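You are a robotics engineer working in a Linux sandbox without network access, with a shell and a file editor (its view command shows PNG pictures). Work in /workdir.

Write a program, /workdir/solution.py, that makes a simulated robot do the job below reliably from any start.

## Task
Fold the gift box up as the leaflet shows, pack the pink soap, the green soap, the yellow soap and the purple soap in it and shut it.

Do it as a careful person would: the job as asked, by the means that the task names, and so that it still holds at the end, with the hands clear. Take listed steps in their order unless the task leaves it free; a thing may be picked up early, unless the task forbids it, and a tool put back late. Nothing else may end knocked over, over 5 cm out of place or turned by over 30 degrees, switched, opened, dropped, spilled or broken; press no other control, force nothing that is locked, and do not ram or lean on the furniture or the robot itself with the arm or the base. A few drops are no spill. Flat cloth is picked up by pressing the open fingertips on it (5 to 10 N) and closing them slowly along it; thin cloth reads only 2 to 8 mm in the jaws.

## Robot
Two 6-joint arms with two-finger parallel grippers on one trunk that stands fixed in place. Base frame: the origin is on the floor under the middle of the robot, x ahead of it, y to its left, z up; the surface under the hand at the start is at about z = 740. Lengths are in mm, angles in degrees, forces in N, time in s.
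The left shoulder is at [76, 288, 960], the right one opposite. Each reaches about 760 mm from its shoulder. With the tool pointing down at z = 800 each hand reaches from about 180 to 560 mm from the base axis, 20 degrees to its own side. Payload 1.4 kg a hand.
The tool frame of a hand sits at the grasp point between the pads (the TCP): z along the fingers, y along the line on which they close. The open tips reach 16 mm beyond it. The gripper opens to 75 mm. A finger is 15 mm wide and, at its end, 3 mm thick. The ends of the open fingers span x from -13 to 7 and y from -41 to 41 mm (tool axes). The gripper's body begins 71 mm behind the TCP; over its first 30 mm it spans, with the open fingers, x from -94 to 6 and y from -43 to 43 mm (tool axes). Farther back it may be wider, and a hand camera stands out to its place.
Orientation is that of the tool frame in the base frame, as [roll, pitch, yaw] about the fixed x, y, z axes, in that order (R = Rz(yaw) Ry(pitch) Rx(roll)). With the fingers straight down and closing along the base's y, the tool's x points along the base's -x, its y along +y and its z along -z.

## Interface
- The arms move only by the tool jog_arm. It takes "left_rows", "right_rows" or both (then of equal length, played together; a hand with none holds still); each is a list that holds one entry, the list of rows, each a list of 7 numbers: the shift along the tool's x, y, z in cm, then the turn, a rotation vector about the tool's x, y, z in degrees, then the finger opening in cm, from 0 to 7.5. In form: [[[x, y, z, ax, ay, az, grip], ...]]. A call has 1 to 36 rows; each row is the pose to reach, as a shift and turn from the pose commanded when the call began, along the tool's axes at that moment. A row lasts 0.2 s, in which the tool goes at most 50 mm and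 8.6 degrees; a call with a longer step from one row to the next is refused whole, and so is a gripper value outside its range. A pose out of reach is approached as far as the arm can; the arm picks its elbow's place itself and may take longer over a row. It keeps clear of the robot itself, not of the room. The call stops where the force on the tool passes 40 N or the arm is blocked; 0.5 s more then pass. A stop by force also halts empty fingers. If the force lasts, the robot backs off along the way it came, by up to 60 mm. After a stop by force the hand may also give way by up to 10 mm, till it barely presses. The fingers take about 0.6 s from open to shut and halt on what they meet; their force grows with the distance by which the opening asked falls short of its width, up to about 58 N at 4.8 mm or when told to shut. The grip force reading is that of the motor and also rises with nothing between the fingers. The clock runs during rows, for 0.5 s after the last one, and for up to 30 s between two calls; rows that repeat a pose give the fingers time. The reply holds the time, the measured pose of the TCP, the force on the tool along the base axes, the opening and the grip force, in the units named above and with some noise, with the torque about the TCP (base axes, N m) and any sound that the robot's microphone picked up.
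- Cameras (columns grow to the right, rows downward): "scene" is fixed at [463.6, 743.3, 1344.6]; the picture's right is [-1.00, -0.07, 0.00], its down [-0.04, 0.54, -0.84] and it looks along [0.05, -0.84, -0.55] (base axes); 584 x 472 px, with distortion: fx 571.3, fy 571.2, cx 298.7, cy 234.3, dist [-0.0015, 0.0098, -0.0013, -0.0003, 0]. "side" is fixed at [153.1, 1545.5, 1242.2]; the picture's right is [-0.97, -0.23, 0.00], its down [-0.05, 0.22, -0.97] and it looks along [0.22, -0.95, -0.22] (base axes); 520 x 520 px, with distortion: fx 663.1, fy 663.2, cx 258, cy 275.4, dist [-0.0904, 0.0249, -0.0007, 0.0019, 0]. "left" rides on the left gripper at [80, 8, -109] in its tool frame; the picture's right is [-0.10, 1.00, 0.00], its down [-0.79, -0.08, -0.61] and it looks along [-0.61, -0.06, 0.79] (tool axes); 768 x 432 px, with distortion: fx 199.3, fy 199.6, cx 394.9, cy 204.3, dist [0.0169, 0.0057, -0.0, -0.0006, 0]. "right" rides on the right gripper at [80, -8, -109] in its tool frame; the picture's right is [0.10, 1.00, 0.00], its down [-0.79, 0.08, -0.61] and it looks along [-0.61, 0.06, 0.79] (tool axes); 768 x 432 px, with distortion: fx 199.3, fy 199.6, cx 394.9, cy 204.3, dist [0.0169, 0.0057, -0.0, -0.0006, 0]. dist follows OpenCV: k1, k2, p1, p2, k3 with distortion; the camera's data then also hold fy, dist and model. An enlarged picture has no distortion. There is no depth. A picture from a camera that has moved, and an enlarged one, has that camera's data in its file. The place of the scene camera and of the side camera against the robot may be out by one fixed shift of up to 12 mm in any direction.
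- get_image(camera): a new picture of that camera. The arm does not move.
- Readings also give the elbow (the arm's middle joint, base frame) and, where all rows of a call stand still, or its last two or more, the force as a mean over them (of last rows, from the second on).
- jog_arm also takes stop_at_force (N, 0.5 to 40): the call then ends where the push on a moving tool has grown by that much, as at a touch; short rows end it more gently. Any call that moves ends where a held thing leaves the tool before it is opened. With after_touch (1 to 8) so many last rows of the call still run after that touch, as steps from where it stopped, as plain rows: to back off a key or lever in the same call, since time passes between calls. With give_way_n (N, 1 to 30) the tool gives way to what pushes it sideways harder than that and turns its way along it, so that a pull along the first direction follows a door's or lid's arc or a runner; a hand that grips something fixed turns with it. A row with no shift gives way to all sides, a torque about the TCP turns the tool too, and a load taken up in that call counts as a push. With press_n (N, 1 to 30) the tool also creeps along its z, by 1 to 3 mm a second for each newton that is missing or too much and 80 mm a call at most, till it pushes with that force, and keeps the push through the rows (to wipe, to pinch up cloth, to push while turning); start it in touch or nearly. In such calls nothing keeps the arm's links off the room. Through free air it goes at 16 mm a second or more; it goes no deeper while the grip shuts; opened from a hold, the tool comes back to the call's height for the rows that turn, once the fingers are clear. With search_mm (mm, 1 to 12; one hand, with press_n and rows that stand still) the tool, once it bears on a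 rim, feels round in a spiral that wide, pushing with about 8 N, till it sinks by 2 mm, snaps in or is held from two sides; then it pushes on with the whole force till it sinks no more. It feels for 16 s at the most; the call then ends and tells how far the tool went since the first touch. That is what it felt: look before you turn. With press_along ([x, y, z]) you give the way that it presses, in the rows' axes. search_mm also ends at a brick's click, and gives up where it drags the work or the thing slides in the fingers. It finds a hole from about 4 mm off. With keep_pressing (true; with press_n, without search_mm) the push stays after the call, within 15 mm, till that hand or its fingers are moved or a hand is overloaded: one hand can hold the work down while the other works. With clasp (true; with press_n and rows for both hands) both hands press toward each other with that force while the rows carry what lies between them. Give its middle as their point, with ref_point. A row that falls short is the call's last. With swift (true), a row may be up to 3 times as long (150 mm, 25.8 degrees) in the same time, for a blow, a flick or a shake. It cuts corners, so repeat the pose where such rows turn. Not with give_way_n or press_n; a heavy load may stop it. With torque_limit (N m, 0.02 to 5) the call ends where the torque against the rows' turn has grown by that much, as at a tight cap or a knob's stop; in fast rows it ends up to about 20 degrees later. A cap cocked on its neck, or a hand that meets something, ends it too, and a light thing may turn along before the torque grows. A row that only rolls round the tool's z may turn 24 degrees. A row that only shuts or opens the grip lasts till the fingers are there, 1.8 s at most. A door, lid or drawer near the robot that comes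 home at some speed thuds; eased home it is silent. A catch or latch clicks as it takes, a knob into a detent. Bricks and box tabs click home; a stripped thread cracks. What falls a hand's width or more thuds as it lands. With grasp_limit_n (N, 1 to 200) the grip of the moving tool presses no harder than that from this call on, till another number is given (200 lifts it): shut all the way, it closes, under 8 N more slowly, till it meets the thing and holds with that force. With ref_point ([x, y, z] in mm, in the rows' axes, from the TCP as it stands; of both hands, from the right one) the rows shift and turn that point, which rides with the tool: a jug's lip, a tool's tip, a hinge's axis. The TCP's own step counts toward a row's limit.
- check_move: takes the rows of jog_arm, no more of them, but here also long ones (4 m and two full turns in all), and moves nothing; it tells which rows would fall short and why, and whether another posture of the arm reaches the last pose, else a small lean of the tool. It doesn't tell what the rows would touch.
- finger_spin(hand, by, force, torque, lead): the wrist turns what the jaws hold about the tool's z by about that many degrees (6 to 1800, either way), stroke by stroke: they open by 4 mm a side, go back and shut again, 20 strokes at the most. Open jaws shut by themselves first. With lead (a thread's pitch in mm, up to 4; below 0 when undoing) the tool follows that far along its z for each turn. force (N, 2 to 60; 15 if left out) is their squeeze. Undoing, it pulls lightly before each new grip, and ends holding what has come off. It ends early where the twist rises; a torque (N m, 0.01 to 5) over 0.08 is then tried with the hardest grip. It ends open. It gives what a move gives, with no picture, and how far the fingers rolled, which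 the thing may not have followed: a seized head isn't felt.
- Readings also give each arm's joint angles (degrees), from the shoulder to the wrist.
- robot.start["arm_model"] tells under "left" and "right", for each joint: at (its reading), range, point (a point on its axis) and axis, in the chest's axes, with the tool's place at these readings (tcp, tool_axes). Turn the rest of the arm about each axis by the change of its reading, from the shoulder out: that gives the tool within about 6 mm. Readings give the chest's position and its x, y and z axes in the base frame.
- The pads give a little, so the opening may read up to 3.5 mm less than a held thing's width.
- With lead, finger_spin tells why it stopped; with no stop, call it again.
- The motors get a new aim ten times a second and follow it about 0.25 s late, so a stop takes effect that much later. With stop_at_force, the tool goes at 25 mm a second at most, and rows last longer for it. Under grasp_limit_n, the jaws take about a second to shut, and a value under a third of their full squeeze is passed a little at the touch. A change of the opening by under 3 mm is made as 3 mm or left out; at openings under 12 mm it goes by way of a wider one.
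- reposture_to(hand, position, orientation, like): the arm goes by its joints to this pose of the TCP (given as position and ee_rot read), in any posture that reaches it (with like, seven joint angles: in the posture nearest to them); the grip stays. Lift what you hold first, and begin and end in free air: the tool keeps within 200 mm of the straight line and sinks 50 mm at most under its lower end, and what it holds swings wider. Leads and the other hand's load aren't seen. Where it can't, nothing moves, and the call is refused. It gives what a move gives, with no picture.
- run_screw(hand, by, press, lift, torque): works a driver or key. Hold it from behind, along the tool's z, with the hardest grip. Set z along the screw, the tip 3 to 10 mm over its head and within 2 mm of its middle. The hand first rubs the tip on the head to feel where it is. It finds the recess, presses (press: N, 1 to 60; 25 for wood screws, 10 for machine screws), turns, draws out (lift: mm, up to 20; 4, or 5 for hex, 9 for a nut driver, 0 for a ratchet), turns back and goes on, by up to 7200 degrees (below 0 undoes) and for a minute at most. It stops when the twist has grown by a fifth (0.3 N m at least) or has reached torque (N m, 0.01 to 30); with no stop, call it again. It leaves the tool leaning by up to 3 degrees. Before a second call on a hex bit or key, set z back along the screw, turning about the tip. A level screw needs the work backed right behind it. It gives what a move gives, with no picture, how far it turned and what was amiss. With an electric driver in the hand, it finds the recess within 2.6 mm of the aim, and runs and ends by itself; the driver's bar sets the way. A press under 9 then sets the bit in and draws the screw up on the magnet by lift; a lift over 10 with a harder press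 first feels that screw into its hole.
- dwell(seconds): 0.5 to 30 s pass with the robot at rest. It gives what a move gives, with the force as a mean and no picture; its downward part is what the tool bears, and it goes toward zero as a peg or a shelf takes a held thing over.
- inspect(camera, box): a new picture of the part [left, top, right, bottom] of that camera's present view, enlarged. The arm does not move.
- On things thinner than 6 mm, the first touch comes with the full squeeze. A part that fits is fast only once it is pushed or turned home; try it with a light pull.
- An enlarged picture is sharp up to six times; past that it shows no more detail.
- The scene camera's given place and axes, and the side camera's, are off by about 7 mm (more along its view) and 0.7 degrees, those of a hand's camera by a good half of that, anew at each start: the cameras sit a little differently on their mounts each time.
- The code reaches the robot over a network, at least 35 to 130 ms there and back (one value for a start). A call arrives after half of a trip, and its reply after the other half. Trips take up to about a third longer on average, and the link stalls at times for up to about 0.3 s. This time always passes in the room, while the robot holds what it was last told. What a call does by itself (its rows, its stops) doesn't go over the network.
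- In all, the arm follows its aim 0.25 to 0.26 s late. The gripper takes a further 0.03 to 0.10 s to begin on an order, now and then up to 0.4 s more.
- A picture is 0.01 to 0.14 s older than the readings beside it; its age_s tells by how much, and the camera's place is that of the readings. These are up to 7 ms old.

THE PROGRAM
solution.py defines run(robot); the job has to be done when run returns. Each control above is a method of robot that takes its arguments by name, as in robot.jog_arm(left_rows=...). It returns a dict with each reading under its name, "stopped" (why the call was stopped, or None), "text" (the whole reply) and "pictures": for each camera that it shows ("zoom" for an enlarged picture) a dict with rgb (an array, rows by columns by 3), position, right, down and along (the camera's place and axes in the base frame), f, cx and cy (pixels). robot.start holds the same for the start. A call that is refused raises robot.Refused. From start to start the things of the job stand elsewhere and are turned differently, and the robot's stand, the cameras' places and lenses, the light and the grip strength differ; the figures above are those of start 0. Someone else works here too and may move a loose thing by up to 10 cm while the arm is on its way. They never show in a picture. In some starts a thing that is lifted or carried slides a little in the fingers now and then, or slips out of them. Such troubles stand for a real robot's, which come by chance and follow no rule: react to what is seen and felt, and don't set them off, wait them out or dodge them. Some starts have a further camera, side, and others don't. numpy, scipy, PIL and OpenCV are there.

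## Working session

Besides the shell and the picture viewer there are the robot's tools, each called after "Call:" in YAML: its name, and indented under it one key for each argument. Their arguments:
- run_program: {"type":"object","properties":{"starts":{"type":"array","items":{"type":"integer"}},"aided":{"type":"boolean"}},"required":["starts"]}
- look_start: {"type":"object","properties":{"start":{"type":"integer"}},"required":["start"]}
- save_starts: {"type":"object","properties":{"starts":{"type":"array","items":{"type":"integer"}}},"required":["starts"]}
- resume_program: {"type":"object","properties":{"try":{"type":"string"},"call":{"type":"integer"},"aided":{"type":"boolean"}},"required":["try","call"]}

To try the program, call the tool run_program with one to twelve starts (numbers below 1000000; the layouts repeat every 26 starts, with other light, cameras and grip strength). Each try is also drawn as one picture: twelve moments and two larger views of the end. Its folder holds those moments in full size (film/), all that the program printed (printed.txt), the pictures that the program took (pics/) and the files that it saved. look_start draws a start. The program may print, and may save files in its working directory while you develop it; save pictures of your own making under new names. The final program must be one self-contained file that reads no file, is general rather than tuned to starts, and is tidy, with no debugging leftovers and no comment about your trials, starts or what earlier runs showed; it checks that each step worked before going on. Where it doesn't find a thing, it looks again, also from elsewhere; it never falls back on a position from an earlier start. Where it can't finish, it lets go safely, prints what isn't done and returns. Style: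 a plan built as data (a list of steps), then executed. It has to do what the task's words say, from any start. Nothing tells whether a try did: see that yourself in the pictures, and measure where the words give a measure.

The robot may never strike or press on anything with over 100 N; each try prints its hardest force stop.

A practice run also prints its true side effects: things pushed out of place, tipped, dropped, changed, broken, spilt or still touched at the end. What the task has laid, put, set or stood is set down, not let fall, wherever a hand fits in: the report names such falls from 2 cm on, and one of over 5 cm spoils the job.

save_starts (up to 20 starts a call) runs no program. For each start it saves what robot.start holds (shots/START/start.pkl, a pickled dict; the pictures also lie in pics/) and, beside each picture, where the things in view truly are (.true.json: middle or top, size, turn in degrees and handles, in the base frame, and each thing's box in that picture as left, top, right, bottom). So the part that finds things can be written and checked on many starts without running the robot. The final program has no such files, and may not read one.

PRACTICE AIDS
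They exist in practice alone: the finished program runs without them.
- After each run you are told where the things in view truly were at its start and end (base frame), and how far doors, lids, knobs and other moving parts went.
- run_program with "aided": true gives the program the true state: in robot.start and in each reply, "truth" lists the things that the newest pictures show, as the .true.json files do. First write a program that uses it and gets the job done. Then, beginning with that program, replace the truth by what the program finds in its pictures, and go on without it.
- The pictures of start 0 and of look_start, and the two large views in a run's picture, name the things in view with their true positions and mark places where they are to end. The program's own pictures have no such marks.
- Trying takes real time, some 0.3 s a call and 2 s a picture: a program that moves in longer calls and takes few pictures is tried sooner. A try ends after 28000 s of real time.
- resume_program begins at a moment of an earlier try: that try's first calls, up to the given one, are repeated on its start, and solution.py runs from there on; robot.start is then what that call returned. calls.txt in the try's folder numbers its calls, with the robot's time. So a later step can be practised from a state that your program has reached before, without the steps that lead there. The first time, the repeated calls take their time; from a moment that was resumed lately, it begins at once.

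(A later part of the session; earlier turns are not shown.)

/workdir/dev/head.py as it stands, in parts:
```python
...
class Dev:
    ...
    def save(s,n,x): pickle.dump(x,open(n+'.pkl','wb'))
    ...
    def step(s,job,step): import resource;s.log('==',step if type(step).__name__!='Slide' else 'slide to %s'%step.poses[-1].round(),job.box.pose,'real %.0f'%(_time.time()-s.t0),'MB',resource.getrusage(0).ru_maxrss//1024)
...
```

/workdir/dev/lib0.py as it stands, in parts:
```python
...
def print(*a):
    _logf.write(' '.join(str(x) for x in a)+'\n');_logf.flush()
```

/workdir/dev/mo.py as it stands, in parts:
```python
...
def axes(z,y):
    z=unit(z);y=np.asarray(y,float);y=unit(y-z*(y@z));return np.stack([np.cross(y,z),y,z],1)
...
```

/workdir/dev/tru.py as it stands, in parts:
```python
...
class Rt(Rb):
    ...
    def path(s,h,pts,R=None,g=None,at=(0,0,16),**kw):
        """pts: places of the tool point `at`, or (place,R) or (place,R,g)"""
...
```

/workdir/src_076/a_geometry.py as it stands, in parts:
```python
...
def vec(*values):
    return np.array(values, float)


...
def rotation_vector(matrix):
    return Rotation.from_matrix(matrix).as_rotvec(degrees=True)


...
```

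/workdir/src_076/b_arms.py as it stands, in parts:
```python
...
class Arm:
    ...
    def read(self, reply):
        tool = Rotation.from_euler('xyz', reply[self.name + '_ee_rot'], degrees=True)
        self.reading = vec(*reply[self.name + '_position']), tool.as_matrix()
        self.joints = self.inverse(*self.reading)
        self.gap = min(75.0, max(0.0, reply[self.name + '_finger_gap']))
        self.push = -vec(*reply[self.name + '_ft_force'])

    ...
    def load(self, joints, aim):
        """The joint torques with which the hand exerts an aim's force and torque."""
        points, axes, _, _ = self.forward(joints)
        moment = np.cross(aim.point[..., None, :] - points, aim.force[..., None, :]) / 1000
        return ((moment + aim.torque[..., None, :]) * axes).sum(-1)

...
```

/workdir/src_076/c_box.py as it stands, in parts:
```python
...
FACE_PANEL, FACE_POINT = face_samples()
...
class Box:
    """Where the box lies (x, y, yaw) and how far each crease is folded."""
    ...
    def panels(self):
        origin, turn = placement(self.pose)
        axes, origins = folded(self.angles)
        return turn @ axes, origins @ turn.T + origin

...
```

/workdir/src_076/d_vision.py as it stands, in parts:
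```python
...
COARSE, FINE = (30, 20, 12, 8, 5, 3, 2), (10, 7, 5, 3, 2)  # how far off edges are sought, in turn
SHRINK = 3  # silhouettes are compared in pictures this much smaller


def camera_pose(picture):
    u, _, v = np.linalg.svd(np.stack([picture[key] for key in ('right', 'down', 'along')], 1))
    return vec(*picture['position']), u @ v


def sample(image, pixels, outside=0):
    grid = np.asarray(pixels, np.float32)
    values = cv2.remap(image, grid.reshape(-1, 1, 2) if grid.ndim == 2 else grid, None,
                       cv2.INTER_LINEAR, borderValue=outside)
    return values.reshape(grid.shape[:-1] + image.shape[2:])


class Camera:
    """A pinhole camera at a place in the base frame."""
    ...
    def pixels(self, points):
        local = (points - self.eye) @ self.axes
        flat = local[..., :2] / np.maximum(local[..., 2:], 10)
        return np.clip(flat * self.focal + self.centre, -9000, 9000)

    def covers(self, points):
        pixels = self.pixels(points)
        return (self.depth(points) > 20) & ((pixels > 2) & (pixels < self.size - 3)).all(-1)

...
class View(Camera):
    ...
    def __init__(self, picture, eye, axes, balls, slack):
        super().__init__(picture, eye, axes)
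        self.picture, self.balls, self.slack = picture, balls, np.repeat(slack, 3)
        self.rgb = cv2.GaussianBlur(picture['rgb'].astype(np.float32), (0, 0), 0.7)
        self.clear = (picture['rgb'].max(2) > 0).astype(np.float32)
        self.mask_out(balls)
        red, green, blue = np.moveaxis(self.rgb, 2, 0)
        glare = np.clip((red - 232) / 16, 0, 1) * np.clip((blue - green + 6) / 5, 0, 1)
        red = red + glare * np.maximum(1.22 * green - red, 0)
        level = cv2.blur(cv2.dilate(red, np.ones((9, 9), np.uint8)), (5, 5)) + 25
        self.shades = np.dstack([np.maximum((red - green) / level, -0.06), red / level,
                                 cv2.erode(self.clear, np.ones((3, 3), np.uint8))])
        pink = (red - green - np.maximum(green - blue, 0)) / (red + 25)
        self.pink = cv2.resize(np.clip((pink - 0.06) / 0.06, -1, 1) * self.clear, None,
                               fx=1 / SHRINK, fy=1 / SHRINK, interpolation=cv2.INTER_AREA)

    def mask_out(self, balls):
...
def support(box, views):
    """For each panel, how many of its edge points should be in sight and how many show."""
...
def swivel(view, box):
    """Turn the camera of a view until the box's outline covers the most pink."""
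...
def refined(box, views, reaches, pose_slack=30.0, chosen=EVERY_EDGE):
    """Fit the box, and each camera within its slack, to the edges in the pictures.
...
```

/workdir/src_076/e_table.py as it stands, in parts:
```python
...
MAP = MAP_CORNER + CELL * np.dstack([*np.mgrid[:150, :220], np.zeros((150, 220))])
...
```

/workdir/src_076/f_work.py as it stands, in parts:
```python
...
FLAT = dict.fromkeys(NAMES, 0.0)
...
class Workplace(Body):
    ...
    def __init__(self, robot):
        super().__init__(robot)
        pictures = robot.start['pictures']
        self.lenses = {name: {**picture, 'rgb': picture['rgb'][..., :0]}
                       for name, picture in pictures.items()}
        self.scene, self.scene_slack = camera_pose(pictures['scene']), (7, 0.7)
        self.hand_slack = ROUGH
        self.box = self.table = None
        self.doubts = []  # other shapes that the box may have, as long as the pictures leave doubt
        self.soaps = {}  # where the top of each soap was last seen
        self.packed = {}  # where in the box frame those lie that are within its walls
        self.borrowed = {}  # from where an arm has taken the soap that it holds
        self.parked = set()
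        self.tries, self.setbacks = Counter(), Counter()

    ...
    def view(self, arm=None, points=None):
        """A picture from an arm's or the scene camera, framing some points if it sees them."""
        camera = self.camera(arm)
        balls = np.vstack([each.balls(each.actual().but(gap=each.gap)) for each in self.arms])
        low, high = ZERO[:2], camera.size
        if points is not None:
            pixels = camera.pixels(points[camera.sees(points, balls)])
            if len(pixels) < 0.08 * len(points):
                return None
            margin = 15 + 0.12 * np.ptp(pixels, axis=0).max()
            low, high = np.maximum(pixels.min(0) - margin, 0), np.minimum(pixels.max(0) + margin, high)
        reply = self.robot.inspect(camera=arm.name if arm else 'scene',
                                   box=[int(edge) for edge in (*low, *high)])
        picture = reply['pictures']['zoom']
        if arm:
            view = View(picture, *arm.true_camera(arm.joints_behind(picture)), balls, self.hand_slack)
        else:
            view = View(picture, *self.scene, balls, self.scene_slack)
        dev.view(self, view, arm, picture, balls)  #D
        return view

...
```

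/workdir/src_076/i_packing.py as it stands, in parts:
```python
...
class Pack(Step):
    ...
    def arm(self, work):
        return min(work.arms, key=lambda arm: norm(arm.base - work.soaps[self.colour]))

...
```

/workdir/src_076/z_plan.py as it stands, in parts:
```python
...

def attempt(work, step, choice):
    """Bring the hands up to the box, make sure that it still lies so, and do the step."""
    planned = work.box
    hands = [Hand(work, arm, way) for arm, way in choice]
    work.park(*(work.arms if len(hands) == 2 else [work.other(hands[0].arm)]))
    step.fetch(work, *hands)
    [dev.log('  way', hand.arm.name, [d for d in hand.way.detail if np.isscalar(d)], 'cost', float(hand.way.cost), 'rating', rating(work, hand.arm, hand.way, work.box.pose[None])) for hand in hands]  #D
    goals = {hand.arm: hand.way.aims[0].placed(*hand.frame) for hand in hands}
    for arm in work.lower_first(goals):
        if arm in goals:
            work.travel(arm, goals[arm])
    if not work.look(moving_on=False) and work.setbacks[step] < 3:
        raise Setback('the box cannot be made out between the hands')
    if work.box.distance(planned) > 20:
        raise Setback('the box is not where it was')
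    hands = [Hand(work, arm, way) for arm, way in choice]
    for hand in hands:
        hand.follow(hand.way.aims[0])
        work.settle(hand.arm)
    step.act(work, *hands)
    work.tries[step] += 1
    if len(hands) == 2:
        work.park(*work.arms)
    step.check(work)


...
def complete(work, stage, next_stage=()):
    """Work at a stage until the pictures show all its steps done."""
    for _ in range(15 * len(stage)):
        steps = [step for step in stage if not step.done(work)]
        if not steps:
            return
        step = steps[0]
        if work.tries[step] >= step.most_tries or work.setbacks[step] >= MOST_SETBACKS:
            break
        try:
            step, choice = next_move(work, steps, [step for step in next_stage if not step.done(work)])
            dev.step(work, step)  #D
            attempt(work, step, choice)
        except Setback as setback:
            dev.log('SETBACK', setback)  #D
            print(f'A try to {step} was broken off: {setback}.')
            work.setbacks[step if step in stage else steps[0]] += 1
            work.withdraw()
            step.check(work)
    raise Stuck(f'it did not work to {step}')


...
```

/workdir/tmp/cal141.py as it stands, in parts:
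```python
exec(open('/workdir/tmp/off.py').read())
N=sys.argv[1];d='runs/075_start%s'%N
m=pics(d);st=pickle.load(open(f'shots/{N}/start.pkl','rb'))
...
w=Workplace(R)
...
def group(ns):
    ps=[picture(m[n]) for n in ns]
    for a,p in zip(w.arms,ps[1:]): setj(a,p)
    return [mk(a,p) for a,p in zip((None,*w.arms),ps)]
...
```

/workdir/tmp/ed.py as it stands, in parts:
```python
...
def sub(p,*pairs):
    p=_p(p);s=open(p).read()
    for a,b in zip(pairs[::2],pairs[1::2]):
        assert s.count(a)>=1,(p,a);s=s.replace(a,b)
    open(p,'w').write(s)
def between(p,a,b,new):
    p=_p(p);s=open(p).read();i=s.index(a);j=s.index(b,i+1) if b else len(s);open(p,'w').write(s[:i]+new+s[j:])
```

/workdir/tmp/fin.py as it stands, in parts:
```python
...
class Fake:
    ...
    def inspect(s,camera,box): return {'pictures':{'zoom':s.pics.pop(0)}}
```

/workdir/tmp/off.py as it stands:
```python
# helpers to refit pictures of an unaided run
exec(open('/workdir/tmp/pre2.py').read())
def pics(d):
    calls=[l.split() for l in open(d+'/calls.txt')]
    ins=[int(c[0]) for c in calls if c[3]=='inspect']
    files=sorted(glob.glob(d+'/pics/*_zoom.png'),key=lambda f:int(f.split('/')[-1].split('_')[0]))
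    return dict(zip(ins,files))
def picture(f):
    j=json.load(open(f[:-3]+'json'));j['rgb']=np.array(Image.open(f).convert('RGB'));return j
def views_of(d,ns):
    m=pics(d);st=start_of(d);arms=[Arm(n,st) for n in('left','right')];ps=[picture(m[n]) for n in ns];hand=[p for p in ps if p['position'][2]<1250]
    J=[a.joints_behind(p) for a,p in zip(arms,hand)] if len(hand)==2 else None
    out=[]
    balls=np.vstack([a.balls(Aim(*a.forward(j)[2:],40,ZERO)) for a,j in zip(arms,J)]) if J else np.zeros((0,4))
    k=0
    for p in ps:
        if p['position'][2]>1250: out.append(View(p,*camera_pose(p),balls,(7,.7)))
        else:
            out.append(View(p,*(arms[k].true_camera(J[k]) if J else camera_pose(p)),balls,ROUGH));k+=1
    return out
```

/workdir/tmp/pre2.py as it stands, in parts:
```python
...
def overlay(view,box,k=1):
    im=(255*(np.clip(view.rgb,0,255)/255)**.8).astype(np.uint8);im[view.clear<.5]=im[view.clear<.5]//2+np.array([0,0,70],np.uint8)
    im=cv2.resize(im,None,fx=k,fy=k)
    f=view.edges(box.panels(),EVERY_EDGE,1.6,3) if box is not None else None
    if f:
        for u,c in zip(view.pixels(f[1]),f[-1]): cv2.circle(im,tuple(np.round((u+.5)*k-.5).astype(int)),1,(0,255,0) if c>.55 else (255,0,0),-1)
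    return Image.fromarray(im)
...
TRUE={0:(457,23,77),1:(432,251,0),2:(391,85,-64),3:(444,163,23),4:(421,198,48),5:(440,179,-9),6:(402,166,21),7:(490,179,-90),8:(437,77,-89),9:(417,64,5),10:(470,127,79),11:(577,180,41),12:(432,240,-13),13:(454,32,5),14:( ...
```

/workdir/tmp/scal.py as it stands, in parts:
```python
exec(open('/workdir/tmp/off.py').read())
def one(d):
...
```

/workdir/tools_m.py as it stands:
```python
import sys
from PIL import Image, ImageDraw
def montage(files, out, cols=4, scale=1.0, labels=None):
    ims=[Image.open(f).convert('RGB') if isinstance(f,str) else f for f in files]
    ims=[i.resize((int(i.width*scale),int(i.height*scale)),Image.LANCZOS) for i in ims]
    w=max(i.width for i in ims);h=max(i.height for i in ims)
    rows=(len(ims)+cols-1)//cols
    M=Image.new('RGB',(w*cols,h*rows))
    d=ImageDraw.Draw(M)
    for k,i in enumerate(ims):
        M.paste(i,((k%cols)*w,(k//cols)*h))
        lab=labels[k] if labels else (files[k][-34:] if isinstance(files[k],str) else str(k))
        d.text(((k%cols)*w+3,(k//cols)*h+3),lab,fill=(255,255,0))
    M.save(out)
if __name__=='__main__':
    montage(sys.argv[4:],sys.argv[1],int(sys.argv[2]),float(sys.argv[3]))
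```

```bash
cd /workdir; sed -e "s#075_start#077_start#" -e '/^V=group(\[56/,$d' -e 's/m\[59\]/m[60]/; s/m\[58\]/m[59]/' tmp/cal141.py > tmp/cal183.py; cat >> tmp/cal183.py <<'E'
ims=[]
for far,n in ((0,56),(1,57)):
    V=group([n,59,60]);v=V[0]
    ims.append(overlay(v,w.box))
    if far: swivel(v,w.box);ims.append(overlay(v,w.box))
    refined(w.box,[v],COARSE,pose_slack=.01);due,sh=support(w.box,[v]);print('scene',far,v.eye-w.scene[0],rotation_vector(v.axes@w.scene[1].T),due.sum(),sh.sum());print(due,sh)
    ims.append(overlay(v,w.box))
o=Image.new('RGB',(3*660,2*500))
for i,im in enumerate(ims): im.thumbnail((660,500));o.paste(im,(i%3*660,i//3*500))
o.save('tmp/o.png')
E
time python3 tmp/cal183.py 183
```

```text
first [427.7 248.8  -0.8]
7 left [-37.7  36.5  99.   49.7  63.8 -12.3] 265.0 242.0 True
9 left [-12.7  -1.  126.8  45.3  59.2 -56.4] 309.0 299.0 True
11 left [ 52.7  18.5 119.1  49.8 123.  -97.5] 289.0 287.0 True
13 left [  1.9  16.8 104.4  65.  121.   22. ] 305.0 300.0 True
15 left [ 22.7  27.1 100.4  51.   90.7  29.8] 343.0 319.0 True
17 left [ 11.7   1.8 131.6  37.7 123.3  61.1] 303.0 301.0 True
19 left [  0.6  -3.  138.4  15.7  80.   49. ] 328.0 301.0 True
21 left [-36.1  -1.4 133.5  47.1  61.8  94.7] 313.0 310.0 True
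23 left [  9.2  43.8  70.4  78.5 110.4  74.9] 238.0 234.0 True
25 left [ 35.6  53.4  45.9  76.5 100.3  54.4] 368.0 352.0 True
27 left [ 7.6 59.3 48.7 78.7 71.3 33.1] 280.0 274.0 True
29 left [ 55.6  44.1  76.6  63.4 117.4  56.6] 393.0 364.0 True
32 right [  7.    5.9 113.4  45.3  68.    1.4] 453.0 396.0 True
34 right [12.1 35.7 82.3 80.1 77.8  6.9] 430.0 402.0 True
36 right [ 43.7  39.5  70.2  49.  109.7   3.6] 389.0 367.0 True
38 right [ 56.7  56.7  38.4  63.   68.8 -36.8] 331.0 329.0 True
40 right [ 59.3  33.2  78.7  34.7  78.4 -53.8] 327.0 324.0 True
42 right [  47.6   32.2   73.3   76.6   86.3 -100.7] 440.0 432.0 True
44 right [  72.4   56.8   55.3   67.   107.6 -104.5] 194.0 192.0 True
46 right [  35.2    7.3  113.7   65.6   86.5 -107.7] 276.0 272.0 True
48 right [ 43.2  17.8 121.2  12.2  90.3  43. ] 385.0 354.0 True
50 right [ 40.   27.3 103.7  36.4  60.3 103.1] 313.0 312.0 True
52 right [39.3 53.7 58.1 38.9 70.8 80.4] 275.0 275.0 True
54 right [44.5 48.9 45.4 77.1 92.6 47.4] 405.0 396.0 True
[1.8 2.3 1.6 1.  2.1 1.1 1.6 1.3 1.8 1.4 1.3 1.3 1.  1.1 2.4 2.  1.1 2.8 1.6 2.2 1.5 2.2 2.1 1.5]
[[ 0.1  0.5  0.8  0.7 -0.1  0.4]
 [-0.  -0.4  0.3  0.6  0.5  0. ]
 [-0.6 -0.1 -0.1  0.8 -1.  -0. ]
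 [ 0.1 -0.1 -0.7 -0.3 -1.2 -0. ]
 [ 0.2  0.4  0.4  1.1  0.4  0.4]
 [ 0.   0.3  0.3 -0.1  0.1  0. ]
 [-0.4  0.4 -0.4  0.1  0.8 -0. ]
 [-0.1  0.1 -0.8  0.9 -0.8  0. ]]
cal [421.4 249.   -0.6]
scene 0 [ 0.  0. -0.] [-0.  0.  0.] 442.0 0.0
[32. 22.  2. 57. 22.  8. 50. 19. 29. 35. 36. 34. 34. 31. 31.] [0. 0. 0. 0. 0. 0. 0. 0. 0. 0. 0. 0. 0. 0. 0.]
scene 1 [0. 0. 0.] [ 1.8 -0.1 -1.1] 428.0 0.0
[32. 22.  2. 57. 22.  8. 50. 13. 29. 27. 36. 34. 34. 31. 31.] [0. 0. 0. 0. 0. 0. 0. 0. 0. 0. 0. 0. 0. 0. 0.]
real	0m12.277s
user	0m13.254s
sys	0m0.155s
```

View /workdir/tmp/o.png

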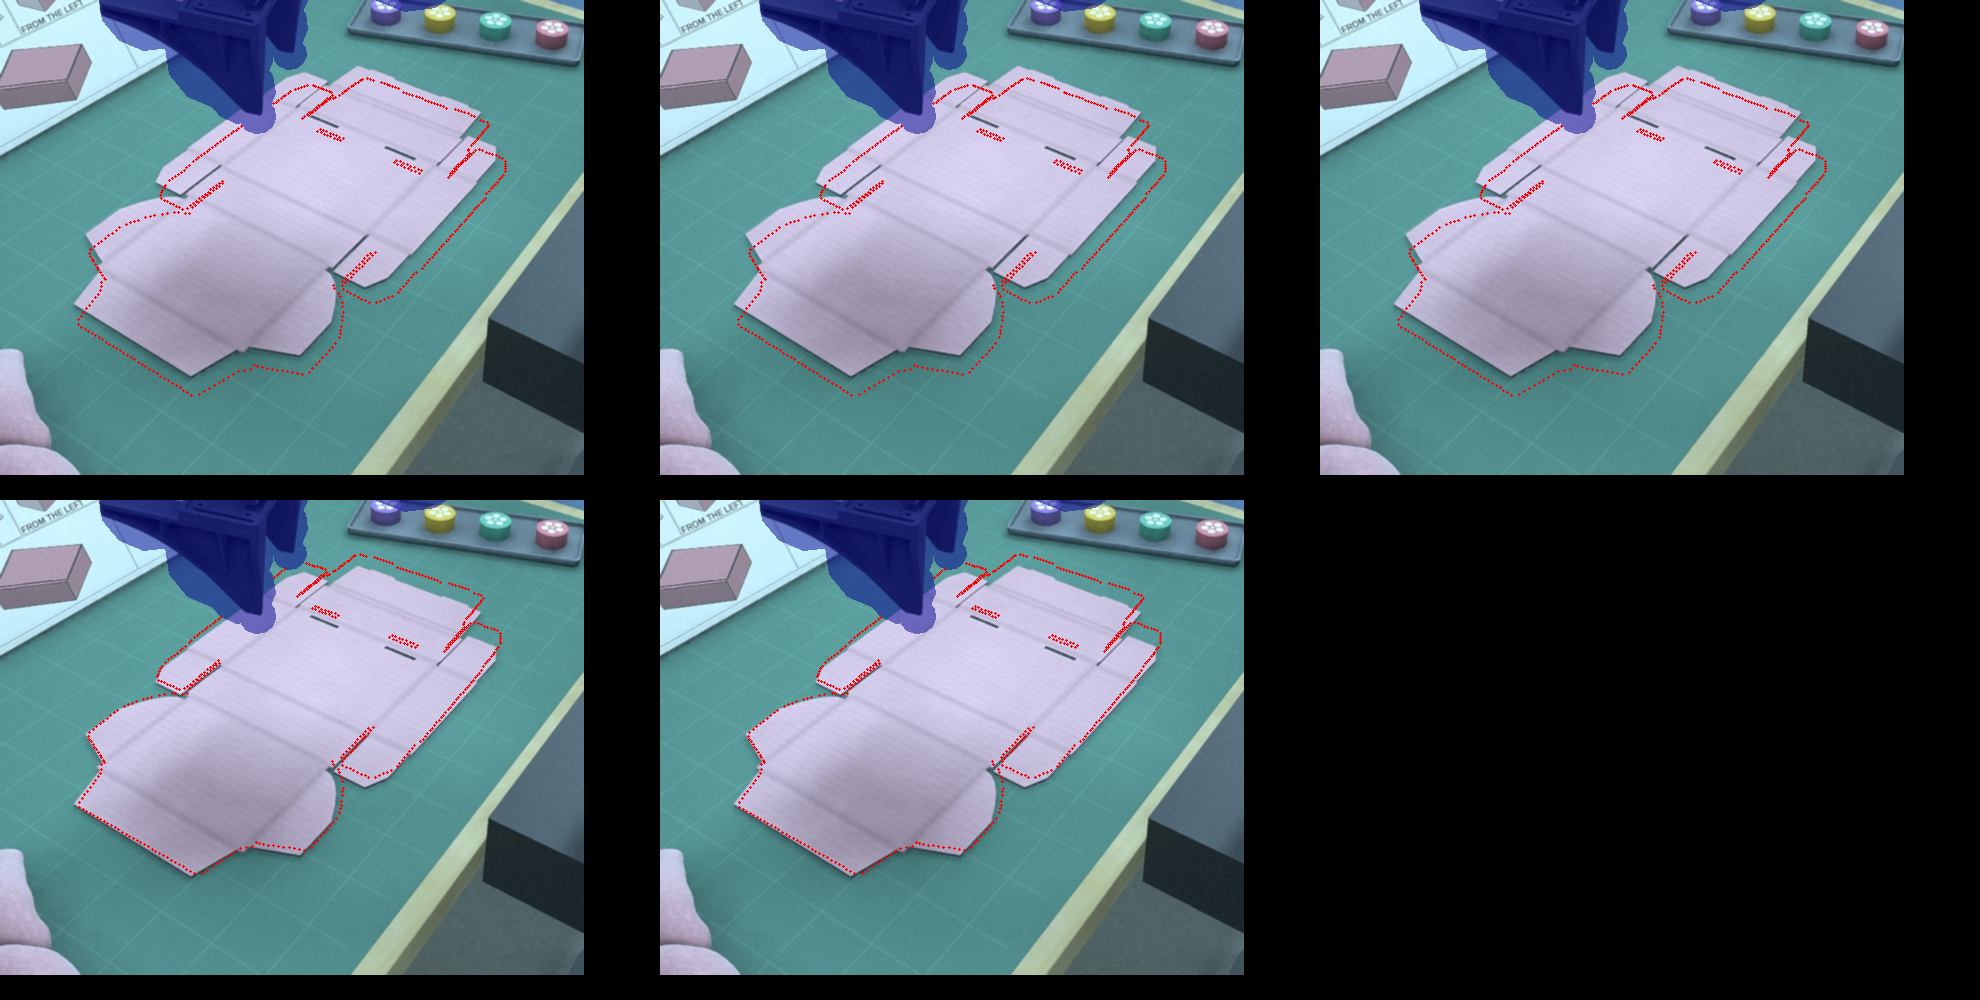

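Call:
save_starts:
  starts: [1000,1001,1002,1003,1004,1005,1006,1007,1008,1009,1010,1011,1012,1013,1014,1015,1016,1017,1018,1019]

```text
shots/1000: start.pkl, pics/000_scene.true.json, pics/000_right.true.json, pics/000_left.true.json, pics/000_side.true.json
shots/1001: start.pkl, pics/000_scene.true.json, pics/000_right.true.json, pics/000_left.true.json, pics/000_side.true.json
shots/1002: start.pkl, pics/000_scene.true.json, pics/000_right.true.json, pics/000_left.true.json, pics/000_side.true.json
shots/1003: start.pkl, pics/000_scene.true.json, pics/000_right.true.json, pics/000_left.true.json, pics/000_side.true.json
shots/1004: start.pkl, pics/000_scene.true.json, pics/000_right.true.json, pics/000_left.true.json, pics/000_side.true.json
shots/1005: start.pkl, pics/000_scene.true.json, pics/000_right.true.json, pics/000_left.true.json, pics/000_side.true.json
shots/1006: start.pkl, pics/000_scene.true.json, pics/000_right.true.json, pics/000_left.true.json, pics/000_side.true.json
shots/1007: start.pkl, pics/000_scene.true.json, pics/000_right.true.json, pics/000_left.true.json, pics/000_side.true.json
shots/1008: start.pkl, pics/000_scene.true.json, pics/000_right.true.json, pics/000_left.true.json, pics/000_side.true.json
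shots/1009: start.pkl, pics/000_scene.true.json, pics/000_right.true.json, pics/000_left.true.json, pics/000_side.true.json
shots/1010: start.pkl, pics/000_scene.true.json, pics/000_right.true.json, pics/000_left.true.json, pics/000_side.true.json
shots/1011: start.pkl, pics/000_scene.true.json, pics/000_right.true.json, pics/000_left.true.json, pics/000_side.true.json
shots/1012: start.pkl, pics/000_scene.true.json, pics/000_right.true.json, pics/000_left.true.json, pics/000_side.true.json
shots/1013: start.pkl, pics/000_scene.true.json, pics/000_right.true.json, pics/000_left.true.json, pics/000_side.true.json
shots/1014: start.pkl, pics/000_scene.true.json, pics/000_right.true.json, pics/000_left.true.json, pics/000_side.true.json
shots/1015: start.pkl, pics/000_scene.true.json, pics/000_right.true.json, pics/000_left.true.json, pics/000_side.true.json
shots/1016: start.pkl, pics/000_scene.true.json, pics/000_right.true.json, pics/000_left.true.json, pics/000_side.true.json
shots/1017: start.pkl, pics/000_scene.true.json, pics/000_right.true.json, pics/000_left.true.json, pics/000_side.true.json
shots/1018: start.pkl, pics/000_scene.true.json, pics/000_right.true.json, pics/000_left.true.json, pics/000_side.true.json
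shots/1019: start.pkl, pics/000_scene.true.json, pics/000_right.true.json, pics/000_left.true.json, pics/000_side.true.json
```

```bash
cd /workdir; ls shots; cat src/e_soaps.py src/e_table.py; ls runs/077_start183/pics | head; cat src/c_box.py | sed -n 85,148p; nproc
```

```text
0
1
10
1000
1001
1002
1003
1004
1005
1006
1007
1008
1009
1010
1011
1012
1013
1014
1015
1016
1017
1018
1019
105
106
11
12
13
139
14
141
15
16
17
18
183
19
2
20
21
22
23
24
25
3
4
5
6
7
8
9


# ---------------------------------------------------------------- seeing the soaps

SOAP_RADIUS, SOAP_HEIGHT = 19.0, 20.0
SOAP_TOP = TABLE + SOAP_HEIGHT + 3.5  # lying on the tray or in the box
HOLDING, RELEASING, TAKING = 25.0, 48.0, 58.0  # finger openings for a soap
HUES = {'pink': 352, 'green': 153, 'yellow': 44, 'purple': 273}


def square(middle, reach, step):
    """A level grid of points round a place, at the height of the soaps' tops."""
    x, y = np.mgrid[-reach:reach + 1:step, -reach:reach + 1:step]
    return np.dstack([x + middle[0], y + middle[1], np.full(x.shape, SOAP_TOP)])


def ring_mean(image, radius, width, waves=0):
    """The mean of an image on a ring round each point, weighted by so many waves along it."""
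    x, y = np.mgrid[-22:23, -22:23]
    ring = np.exp(-((np.hypot(x, y) - radius) / width) ** 2 / 2)
    return signal.fftconvolve(image, ring / ring.sum() * np.exp(-1j * waves * np.arctan2(y, x)), 'same')


def soaps_in(view, middle, reach):
    """The soaps that a view shows round a place, known by their round tops and their flowers."""
    points = square(middle, reach, 1)
    rgb = sample(view.rgb, view.pixels(points))
    shades = np.log(rgb + 25)
    white = shades.min(2)
    spread = ring_mean(white ** 2, 9.5, 1.5) - ring_mean(white, 9.5, 1.5) ** 2
    flower = 2 * abs(ring_mean(white, 9.5, 1.5, 5)) ** 2 / (spread.real + 0.002)
    along_x, along_y = np.gradient(shades, axis=(0, 1))
    slopes = ((along_x + 1j * along_y) ** 2).sum(2)
    score = flower + ring_mean(slopes / (abs(slopes) + 0.001), SOAP_RADIUS - 0.5, 0.8, 2).real
    peaks = np.argwhere((score > 0.75) & (score == ndimage.maximum_filter(score, 41)))
    found = {}
    for peak in sorted(map(tuple, peaks), key=score.__getitem__):
        rim = abs(norm(points - points[peak]) - 16) < 1
        hue, saturation, _ = cv2.cvtColor(np.median(rgb[rim], 0)[None, None], cv2.COLOR_RGB2HSV)[0, 0]
        colour = min(HUES, key=lambda name: abs(wrapped(HUES[name] - hue)))
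        dev.peak(points[peak], score[peak], flower[peak], hue, saturation)  #D
        if saturation > 0.2 and abs(wrapped(HUES[colour] - hue)) < 28:
            found[colour] = points[peak]
    return found


# ---------------------------------------------------------------- the table

CELL = 6.0
MAP_CORNER = vec(100, -560, TABLE)
MAP = MAP_CORNER + CELL * np.dstack([*np.mgrid[:150, :220], np.zeros((150, 220))])


def cell_of(points):
    """Indices of the map's cells, and of their layers if heights are given."""
    count = points.shape[-1]
    index = np.rint((points - MAP_CORNER[:count]) / CELL).astype(int)
    return tuple(np.moveaxis(np.clip(index, 0, [149, 219, 69][:count]), -1, 0))


def room_round(heights):
    """For each cell and layer of the map, how far it is from things of these heights."""
    layers = CELL * np.arange(70, dtype=np.float32)
    room = np.full((*heights.shape, len(layers)), np.inf, np.float32)
    for level in layers[layers < heights.max()]:
        across = CELL * ndimage.distance_transform_edt(heights <= level).astype(np.float32)
        np.minimum(room, np.hypot(across[..., None], np.maximum(layers - level, 0)), out=room)
    return room


class Table:
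    """Where the mat is bare, where it ends and how high other things on it may stand."""

    def __init__(self, views, box):
        seen, green, bright = np.zeros((3, *MAP.shape[:2]))
        for view in views:
            pixels = view.pixels(MAP)
            shown = view.covers(MAP) & (sample(view.clear, pixels) > 0.99)
            shown &= view.eye[2] - TABLE > 0.35 * norm(MAP - view.eye)
            red, middle, blue = np.moveaxis(sample(view.rgb, pixels), 2, 0)
            mat = shown & (middle > 1.2 * red + 2) & (middle > blue)
            if mat.any():
                seen += shown
                green += mat
                bright += shown & (red > 1.15 * np.median(middle[mat])) & (red > 0.8 * blue)
        under = np.zeros(seen.shape, bool)
        under[cell_of(box.points()[:, :2])] = True
        under = ndimage.binary_dilation(under, iterations=3)
        bare = ndimage.binary_opening(green > 0.3 * seen)
        patches, _ = ndimage.label(bare | under)
        bare &= patches == np.median(patches[under])
        top = np.zeros(seen.shape, np.uint8)
        cv2.fillConvexPoly(top, cv2.convexHull(cv2.findNonZero(bare.astype(np.uint8))), 1)
        self.inland = CELL * (ndimage.distance_transform_edt(top)
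                              - ndimage.distance_transform_edt(1 - top)) + 12
        before = (np.cumsum(top, axis=0) < 3) & top.any(0) & (MAP[..., 0] > TRUNK - 12)
        taken = ndimage.binary_opening(~(bare | under | before), border_value=1)
        tall = ndimage.binary_closing(taken & (bright > 0.4 * seen), iterations=2)
        self.height = taken * (24 + 2 * CELL * ndimage.distance_transform_edt(tall))
        self.room = room_round(self.height)

    def footing(self, points):
        """How far some points lie within the table's edge."""
        return self.inland[cell_of(points[..., :2])]

    def clearance(self, points, radius=0):
        """How far some balls stay from everything on the table but the box."""
        return self.room[cell_of(points)] - radius
000_left.json
000_left.png
000_right.json
000_right.png
000_scene.json
000_scene.png
000_side.json
000_side.png
001_zoom.json
001_zoom.png
            along = (end - start) / length
            out = np.cross(along, UP)
            count = int((length - 1) / spacing)
            for part in (np.arange(count) + 0.5) / max(count, 1):
                point = start + along * (1.5 + part * (length - 3))
                beyond = int(panel_at(point + out * 1.2))
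                samples.append((k, point, out, -1 if beyond == k else beyond))
    return [np.array(column) for column in zip(*samples)]


EDGE_PANEL, EDGE_POINT, EDGE_OUT, EDGE_NEIGHBOUR = edge_samples()


def face_samples(spacing=14):
    """Points all over the blank and their panels."""
    flat = np.array([(x, y, 0.0) for x in range(-133, 134, spacing)
                     for y in range(-160, 262, spacing)])
    panel = panel_at(flat)
    return panel[panel >= 0], flat[panel >= 0]


FACE_PANEL, FACE_POINT = face_samples()


def folded(angles):
    """Axes and origin of each panel in the box frame; flat points lie in the card's middle."""
    axes, origins = [np.eye(3)], [UP * CARD / 2]
    for name in NAMES[1:]:
        parent, point, axis, _ = PANELS[name]
        turn = rot(axis * angles.get(name, 0.0))
        axes.append(axes[INDEX[parent]] @ turn)
        origins.append(origins[INDEX[parent]] + axes[INDEX[parent]] @ (point - turn @ point))
    return np.array(axes), np.array(origins)


def panel_frame(angles, name):
    axes, origins = folded(angles)
    return axes[INDEX[name]], origins[INDEX[name]]


@dataclass(frozen=True, eq=False)
class Box:
    """Where the box lies (x, y, yaw) and how far each crease is folded."""
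    pose: np.ndarray
    angles: dict

    def bent(self, angles):
        return Box(self.pose, {**self.angles, **angles})

    def panels(self):
        origin, turn = placement(self.pose)
        axes, origins = folded(self.angles)
        return turn @ axes, origins @ turn.T + origin

    def points(self):
        """Points along all edges and over all faces."""
        axes, origins = self.panels()
        panel, flat = np.r_[EDGE_PANEL[::3], FACE_PANEL], np.r_[EDGE_POINT[::3], FACE_POINT]
        return np.einsum('nij,nj->ni', axes[panel], flat) + origins[panel]

    def distance(self, other):
        """How far the card's farthest points lie from where they do at the other pose."""
        shift = self.pose - other.pose
        return norm(shift[:2]) + 3 * abs(wrapped(shift[2]))
2
```

```bash
cd /workdir; cat > tmp/cast.py <<'E'
exec(open('/workdir/tmp/off.py').read())
import os,re
dirs={}
for d in sorted(glob.glob('runs/*_start*'))+glob.glob('shots/*'):
    mm=re.search(r'(?:start|shots/)(\d+)$',d)
    if mm and os.path.exists(d+'/pics/000_scene.json'):
        if d.startswith('runs') and not open(d+'/calls.txt').readline().split()[1].startswith('0.'): continue
        dirs[int(mm[1])]=d
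print(len(dirs))
rows=[]
for n,d in sorted(dirs.items()):
    box=Box(vec(*TRUE[n%26]),FLAT)
    for cam in('scene','left','right'):
        p=picture(f'{d}/pics/000_{cam}.png');c=Camera(p,*camera_pose(p));rgb=p['rgb'].astype(np.float32)
        ax,o=box.panels();pts=np.einsum('nij,nj->ni',ax[FACE_PANEL],FACE_POINT)+o[FACE_PANEL];pts=pts[c.covers(pts)]
        col=sample(rgb,c.pixels(pts)) if len(pts) else np.zeros((0,3));col=col[col.max(1)>90]
        g=MAP[25:110:2,30:190:2].reshape(-1,3);g=g[c.covers(g)];mt=sample(rgb,c.pixels(g));mt=mt[(mt[:,1]>1.15*mt[:,0]+2)&(mt[:,1]>50)]
        L=lambda x:np.median(np.log((x[:,[0,2]]+1)/(x[:,1:2]+1)),0) if len(x)>40 else vec(np.nan,np.nan)
        rows.append([n,('scene','left','right').index(cam),*L(col),*L(mt),np.median(col[:,1]) if len(col) else 0,np.median(mt[:,1])])
rows=np.array(rows);np.save('tmp/cast.npy',rows)
np.set_printoptions(precision=3)
for k in range(3):
    r=rows[rows[:,1]==k];print(k,np.isfinite(r[:,2]).sum());print(np.nanpercentile(r[:,2:],[0,5,25,50,75,95,100],axis=0))
    print('diff',np.nanpercentile(r[:,2:4]-r[:,4:6],[0,5,25,50,75,95,100],axis=0).T)
    print(r[np.argsort(r[:,4])[:6]]);print(r[np.argsort(-r[:,4])[:3]])
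E
time python3 tmp/cast.py
```

```text
133
0 133
[[  0.042  -0.029  -0.657  -0.221 118.219  85.778]
 [  0.255  -0.017  -0.438  -0.204 130.24   92.788]
 [  0.285   0.018  -0.41   -0.169 141.947 100.918]
 [  0.297   0.044  -0.397  -0.14  152.914 108.833]
 [  0.313   0.063  -0.378  -0.117 164.475 118.594]
 [  0.345   0.093  -0.344  -0.086 182.532 133.154]
 [  0.388   0.18   -0.307   0.003 193.492 143.106]]
diff [[0.614 0.666 0.687 0.697 0.705 0.714 0.736]
 [0.132 0.154 0.181 0.187 0.192 0.198 0.21 ]]
[[ 183.       0.       0.042    0.18    -0.657    0.003  163.203  133.406]
 [1014.       0.       0.159    0.096   -0.547   -0.087  174.529  123.462]
 [  37.       0.       0.218    0.104   -0.489   -0.076  143.781  102.502]
 [ 132.       0.       0.255    0.088   -0.47    -0.1    133.021   93.387]
 [ 136.       0.       0.261    0.096   -0.447   -0.088  140.06    99.469]
 [  65.       0.       0.251    0.024   -0.446   -0.167  167.283  124.597]]
[[1004.       0.       0.388    0.022   -0.307   -0.169  162.59   112.235]
 [  17.       0.       0.362    0.007   -0.324   -0.183  149.685  115.945]
 [ 190.       0.       0.366    0.018   -0.327   -0.168  157.49   108.833]]
1 133
[[  0.044  -0.041  -0.524  -0.236 120.205  82.415]
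 [  0.142  -0.009  -0.466  -0.2   136.247 100.242]
 [  0.231   0.019  -0.412  -0.165 155.273 112.947]
 [  0.273   0.039  -0.386  -0.139 170.196 122.094]
 [  0.301   0.066  -0.366  -0.115 185.854 134.321]
 [  0.343   0.103  -0.338  -0.072 216.725 153.148]
 [  0.378   0.133  -0.303  -0.051 241.395 171.693]]
diff [[0.409 0.512 0.641 0.676 0.69  0.705 0.746]
 [0.129 0.149 0.176 0.185 0.191 0.199 0.214]]
[[150.      1.      0.151   0.113  -0.524  -0.073 147.777 102.417]
 [144.      1.      0.177   0.101  -0.503  -0.08  176.312 131.951]
 [ 71.      1.      0.154   0.07   -0.494  -0.121 175.766 126.247]
 [  6.      1.      0.242   0.133  -0.483  -0.051 137.266  97.   ]
 [  8.      1.      0.264   0.064  -0.482  -0.072 151.     82.415]
 [136.      1.      0.223   0.097  -0.478  -0.086 179.811 127.   ]]
[[189.      1.      0.334   0.002  -0.303  -0.211 151.301 124.046]
 [ 40.      1.      0.294  -0.009  -0.31   -0.194 180.091 135.   ]
 [ 38.      1.      0.378   0.016  -0.322  -0.179 120.205 101.426]]
2 133
[[  0.034  -0.042  -0.501  -0.226 101.834  81.005]
 [  0.187  -0.013  -0.444  -0.202 129.59   92.047]
 [  0.253   0.016  -0.412  -0.168 149.696 110.265]
 [  0.286   0.038  -0.39   -0.142 162.378 118.691]
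 [  0.313   0.062  -0.365  -0.117 178.125 129.522]
 [  0.337   0.108  -0.336  -0.077 200.769 148.614]
 [  0.37    0.15   -0.319   0.014 243.378 177.812]]
diff [[0.43  0.558 0.656 0.681 0.697 0.71  0.747]
 [0.129 0.147 0.176 0.185 0.19  0.199 0.204]]
[[1010.       2.       0.225    0.105   -0.501   -0.095  101.834   81.005]
 [  32.       2.       0.205    0.088   -0.491   -0.088  178.125  124.928]
 [  48.       2.       0.217    0.15    -0.491   -0.034  160.109  114.701]
 [  45.       2.       0.243    0.084   -0.468   -0.101  148.406  104.83 ]
 [ 187.       2.       0.235    0.137   -0.461   -0.043  173.641  129.522]
 [  12.       2.       0.241    0.122   -0.449   -0.052  152.43   107.656]]
[[ 68.      2.      0.232   0.005  -0.319  -0.168 198.816 148.832]
 [ 38.      2.      0.37    0.032  -0.321  -0.159 119.097 107.536]
 [ 91.      2.      0.102  -0.007  -0.328  -0.178 224.916 165.117]]
real	0m9.551s
user	0m5.745s
sys	0m0.565s
```

```bash
cd /workdir; cp -r src src_077bak; cat tmp/ed.py; grep -n "View(" -r src dev tmp/pre2.py tmp/off.py mock* 2>/dev/null | grep -v "^Binary"; cat mockall; ls dev
```

```text
def _p(p): return '/workdir/'+(p if '.' in p else 'src/'+p+'.py')
def sub(p,*pairs):
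    p=_p(p);s=open(p).read()
    for a,b in zip(pairs[::2],pairs[1::2]):
        assert s.count(a)>=1,(p,a);s=s.replace(a,b)
    open(p,'w').write(s)
def between(p,a,b,new):
    p=_p(p);s=open(p).read();i=s.index(a);j=s.index(b,i+1) if b else len(s);open(p,'w').write(s[:i]+new+s[j:])
src/d_vision.py:55:class View(Camera):
src/f_work.py:32:        return View(self.picture, *self.arm.true_camera(self.joints), self.balls, CALIBRATED)
src/f_work.py:75:            view = View(picture, *arm.true_camera(arm.joints_behind(picture)), balls, self.hand_slack)
src/f_work.py:77:            view = View(picture, *self.scene, balls, self.scene_slack)
dev/mock.py:20:    V=[View(st['pictures'][c],*camera_pose(st['pictures'][c]),balls,sl) for c,sl in(('left',(10,3)),('right',(10,3)),('scene',(6,.6)))]
tmp/pre2.py:24:    w=View(pic,v['eye'],v['axes'],v['balls'],v['slack']);w.meta=v;w.raw=pic['rgb'];return w
tmp/off.py:17:        if p['position'][2]>1250: out.append(View(p,*camera_pose(p),balls,(7,.7)))
tmp/off.py:19:            out.append(View(p,*(arms[k].true_camera(J[k]) if J else camera_pose(p)),balls,ROUGH));k+=1
#!/bin/bash
cd /workdir; export OMP_NUM_THREADS=1 OPENBLAS_NUM_THREADS=1
L=${@:-$(seq 0 25)}; echo $L | tr ' ' '\n' | xargs -P2 -n1 python3 dev/mock.py > tmp/mock.txt 2>&1
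grep -v "^[0-9]* (.*Sh[rl][rl] |" tmp/mock.txt | cut -c1-260; grep "Sh[rl][rl] |" tmp/mock.txt | sort -n | awk '{n=gsub(/>/,">"); printf "%s:%d ", $1, n}'
box.py
e1.py
e10.py
e11.py
e2.py
e3.py
e4.py
e5.py
e6.py
e7.py
e8.py
e9.py
flatfit.py
head.py
kin.py
lib0.py
mo.py
mock.py
ops.py
prim.py
probe.py
shut4.py
tail.py
tru.py
two.py
x1.py
x2.py
x3.py
x4.py
```

```bash
cd /workdir; python3 - <<'E'
exec(open('tmp/ed.py').read())
sub('d_vision',
"SHRINK = 3  # silhouettes are compared in pictures this much smaller\n",
"SHRINK = 3  # silhouettes are compared in pictures this much smaller\nMAT_COLOUR = vec(0.67, 1, 0.87)  # the cutting mat's red, green and blue in white light\n",
'''class View(Camera):
    """An enlarged picture with the robot masked out.
''','''def white_balance(picture):
    """The gains that take a camera's colour cast away, judged by the green mat."""
    camera, points = Camera(picture, *camera_pose(picture)), MAP[25:110, 30:190].reshape(-1, 3)
    colours = sample(picture['rgb'], camera.pixels(points[::3])).astype(float)
    colours = colours[(colours[:, 1] > 1.08 * colours[:, 0]) & (colours.min(1) > 25)]
    if len(colours) < 100:
        return np.ones(3)
    return MAT_COLOUR / np.median(colours / colours[:, 1:2], axis=0)


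class View(Camera):
    """An enlarged picture, white-balanced by its gains and with the robot masked out.
''',
'''        self.rgb = cv2.GaussianBlur(picture['rgb'].astype(np.float32), (0, 0), 0.7)
        self.clear = (picture['rgb'].max(2) > 0).astype(np.float32)
        self.mask_out(balls)
        red, green, blue = np.moveaxis(self.rgb, 2, 0)
        glare = np.clip((red - 232) / 16, 0, 1) * np.clip((blue - green + 6) / 5, 0, 1)
''','''        raw = cv2.GaussianBlur(picture['rgb'].astype(np.float32), (0, 0), 0.7)
        self.rgb = raw * np.float32(picture.get('gains', 1))
        self.clear = (picture['rgb'].max(2) > 0).astype(np.float32)
        self.mask_out(balls)
        red, green, blue = np.moveaxis(raw, 2, 0)
        glare = np.clip((red - 232) / 16, 0, 1) * np.clip((blue - green + 6) / 5, 0, 1)
        red, green, blue = np.moveaxis(self.rgb, 2, 0)
''')
sub('f_work',
'''        self.scene, self.scene_slack = camera_pose(pictures['scene']), (7, 0.7)
''','''        self.gains = {name: white_balance(picture) for name, picture in pictures.items()}
        self.scene, self.scene_slack = camera_pose(pictures['scene']), (7, 0.7)
''',
'''        reply = self.robot.inspect(camera=arm.name if arm else 'scene',
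                                   box=[int(edge) for edge in (*low, *high)])
        picture = reply['pictures']['zoom']
''','''        name = arm.name if arm else 'scene'
        reply = self.robot.inspect(camera=name, box=[int(edge) for edge in (*low, *high)])
        picture = {**reply['pictures']['zoom'], 'gains': self.gains[name]}
''')
sub('z_plan',
'''def attempt(work, step, choice):
    """Bring the hands up to the box, make sure that it still lies so, and do the step."""
''','''def attempt(work, step, choice, setbacks):
    """Bring the hands up to the box, make sure that it still lies so, and do the step.

    If the hands have hidden the box too often, the look taken before their approach has to do.
    """
''',
"work.setbacks[step] < 3:","setbacks < 3:",
'''        step = steps[0]
        if work.tries[step] >= step.most_tries''','''        step = goal = steps[0]
        if work.tries[step] >= step.most_tries''',
'''            attempt(work, step, choice)
''','''            goal = step if step in stage else goal
            attempt(work, step, choice, work.setbacks[goal])
''',
"work.setbacks[step if step in stage else steps[0]] += 1","work.setbacks[goal] += 1")
E
cat > tmp/wb.py <<'E'
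# gains over all known starts, and support of the flat blank in the first zooms with/without balance (+ simulated casts)
exec(open('/workdir/tmp/off.py').read())
import os,re
np.set_printoptions(precision=2)
rows=np.load('tmp/cast.npy');dirs={}
for d in sorted(glob.glob('runs/*_start*'))+glob.glob('shots/*'):
    mm=re.search(r'(?:start|shots/)(\d+)$',d)
    if mm and os.path.exists(d+'/pics/000_scene.json'):
        if d.startswith('runs') and not open(d+'/calls.txt').readline().split()[1].startswith('0.'): continue
        dirs[int(mm[1])]=d
for cast in ([1,1,1],[1.28,1,.8],[.75,1,1.2]):
    out=[]
    for r in rows:
        p=picture(f"{dirs[int(r[0])]}/pics/000_{('scene','left','right')[int(r[1])]}.png");p['rgb']=np.clip(p['rgb']*np.array(cast),0,255).astype(np.uint8)
        g=white_balance(p)*cast;out.append(r[4:6]+np.log(g[[0,2]]))
    print(cast,np.percentile(out,[0,2,50,98,100],axis=0).T)
E
time python3 tmp/wb.py
```

```text
[1, 1, 1] [[-0.49 -0.41 -0.4  -0.39 -0.39]
 [-0.16 -0.14 -0.14 -0.14 -0.14]]
[1.28, 1, 0.8] [[-0.39 -0.39 -0.39 -0.37 -0.34]
 [-0.19 -0.13 -0.13 -0.12 -0.1 ]]
[0.75, 1, 1.2] [[-0.8  -0.74 -0.41 -0.39 -0.39]
 [-0.22 -0.18 -0.14 -0.14 -0.13]]
real	0m16.888s
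user	0m14.937s
sys	0m1.874s
```

```bash
cd /workdir; python3 - <<'E'
exec(open('tmp/ed.py').read())
between('d_vision','def white_balance','class View','''def white_balance(picture):
    """The gains that take a camera's colour cast away, judged by the mat, which is the least red."""
    pixels = Camera(picture, *camera_pose(picture)).pixels(MAP[25:110:2, 30:190:2].reshape(-1, 3))
    colours = sample(picture['rgb'], pixels).astype(float)
    colours = colours[colours[:, 1] > 60]
    if len(colours) < 100:
        return np.ones(3)
    ratios = colours / colours[:, 1:2]
    mat = ratios[:, 0] <= 1.15 * np.percentile(ratios[:, 0], 12)
    return np.clip(MAT_COLOUR / np.median(ratios[mat], axis=0), 0.65, 1.5)


''')
E
time python3 tmp/wb.py
```

```text
[1, 1, 1] [[-0.4  -0.4  -0.39 -0.38 -0.37]
 [-0.14 -0.14 -0.14 -0.13 -0.1 ]]
[1.28, 1, 0.8] [[-0.39 -0.39 -0.39 -0.38 -0.37]
 [-0.14 -0.13 -0.13 -0.12 -0.1 ]]
[0.75, 1, 1.2] [[-0.54 -0.39 -0.39 -0.38 -0.37]
 [-0.14 -0.14 -0.13 -0.12 -0.1 ]]
real	0m18.182s
user	0m15.945s
sys	0m2.123s
```

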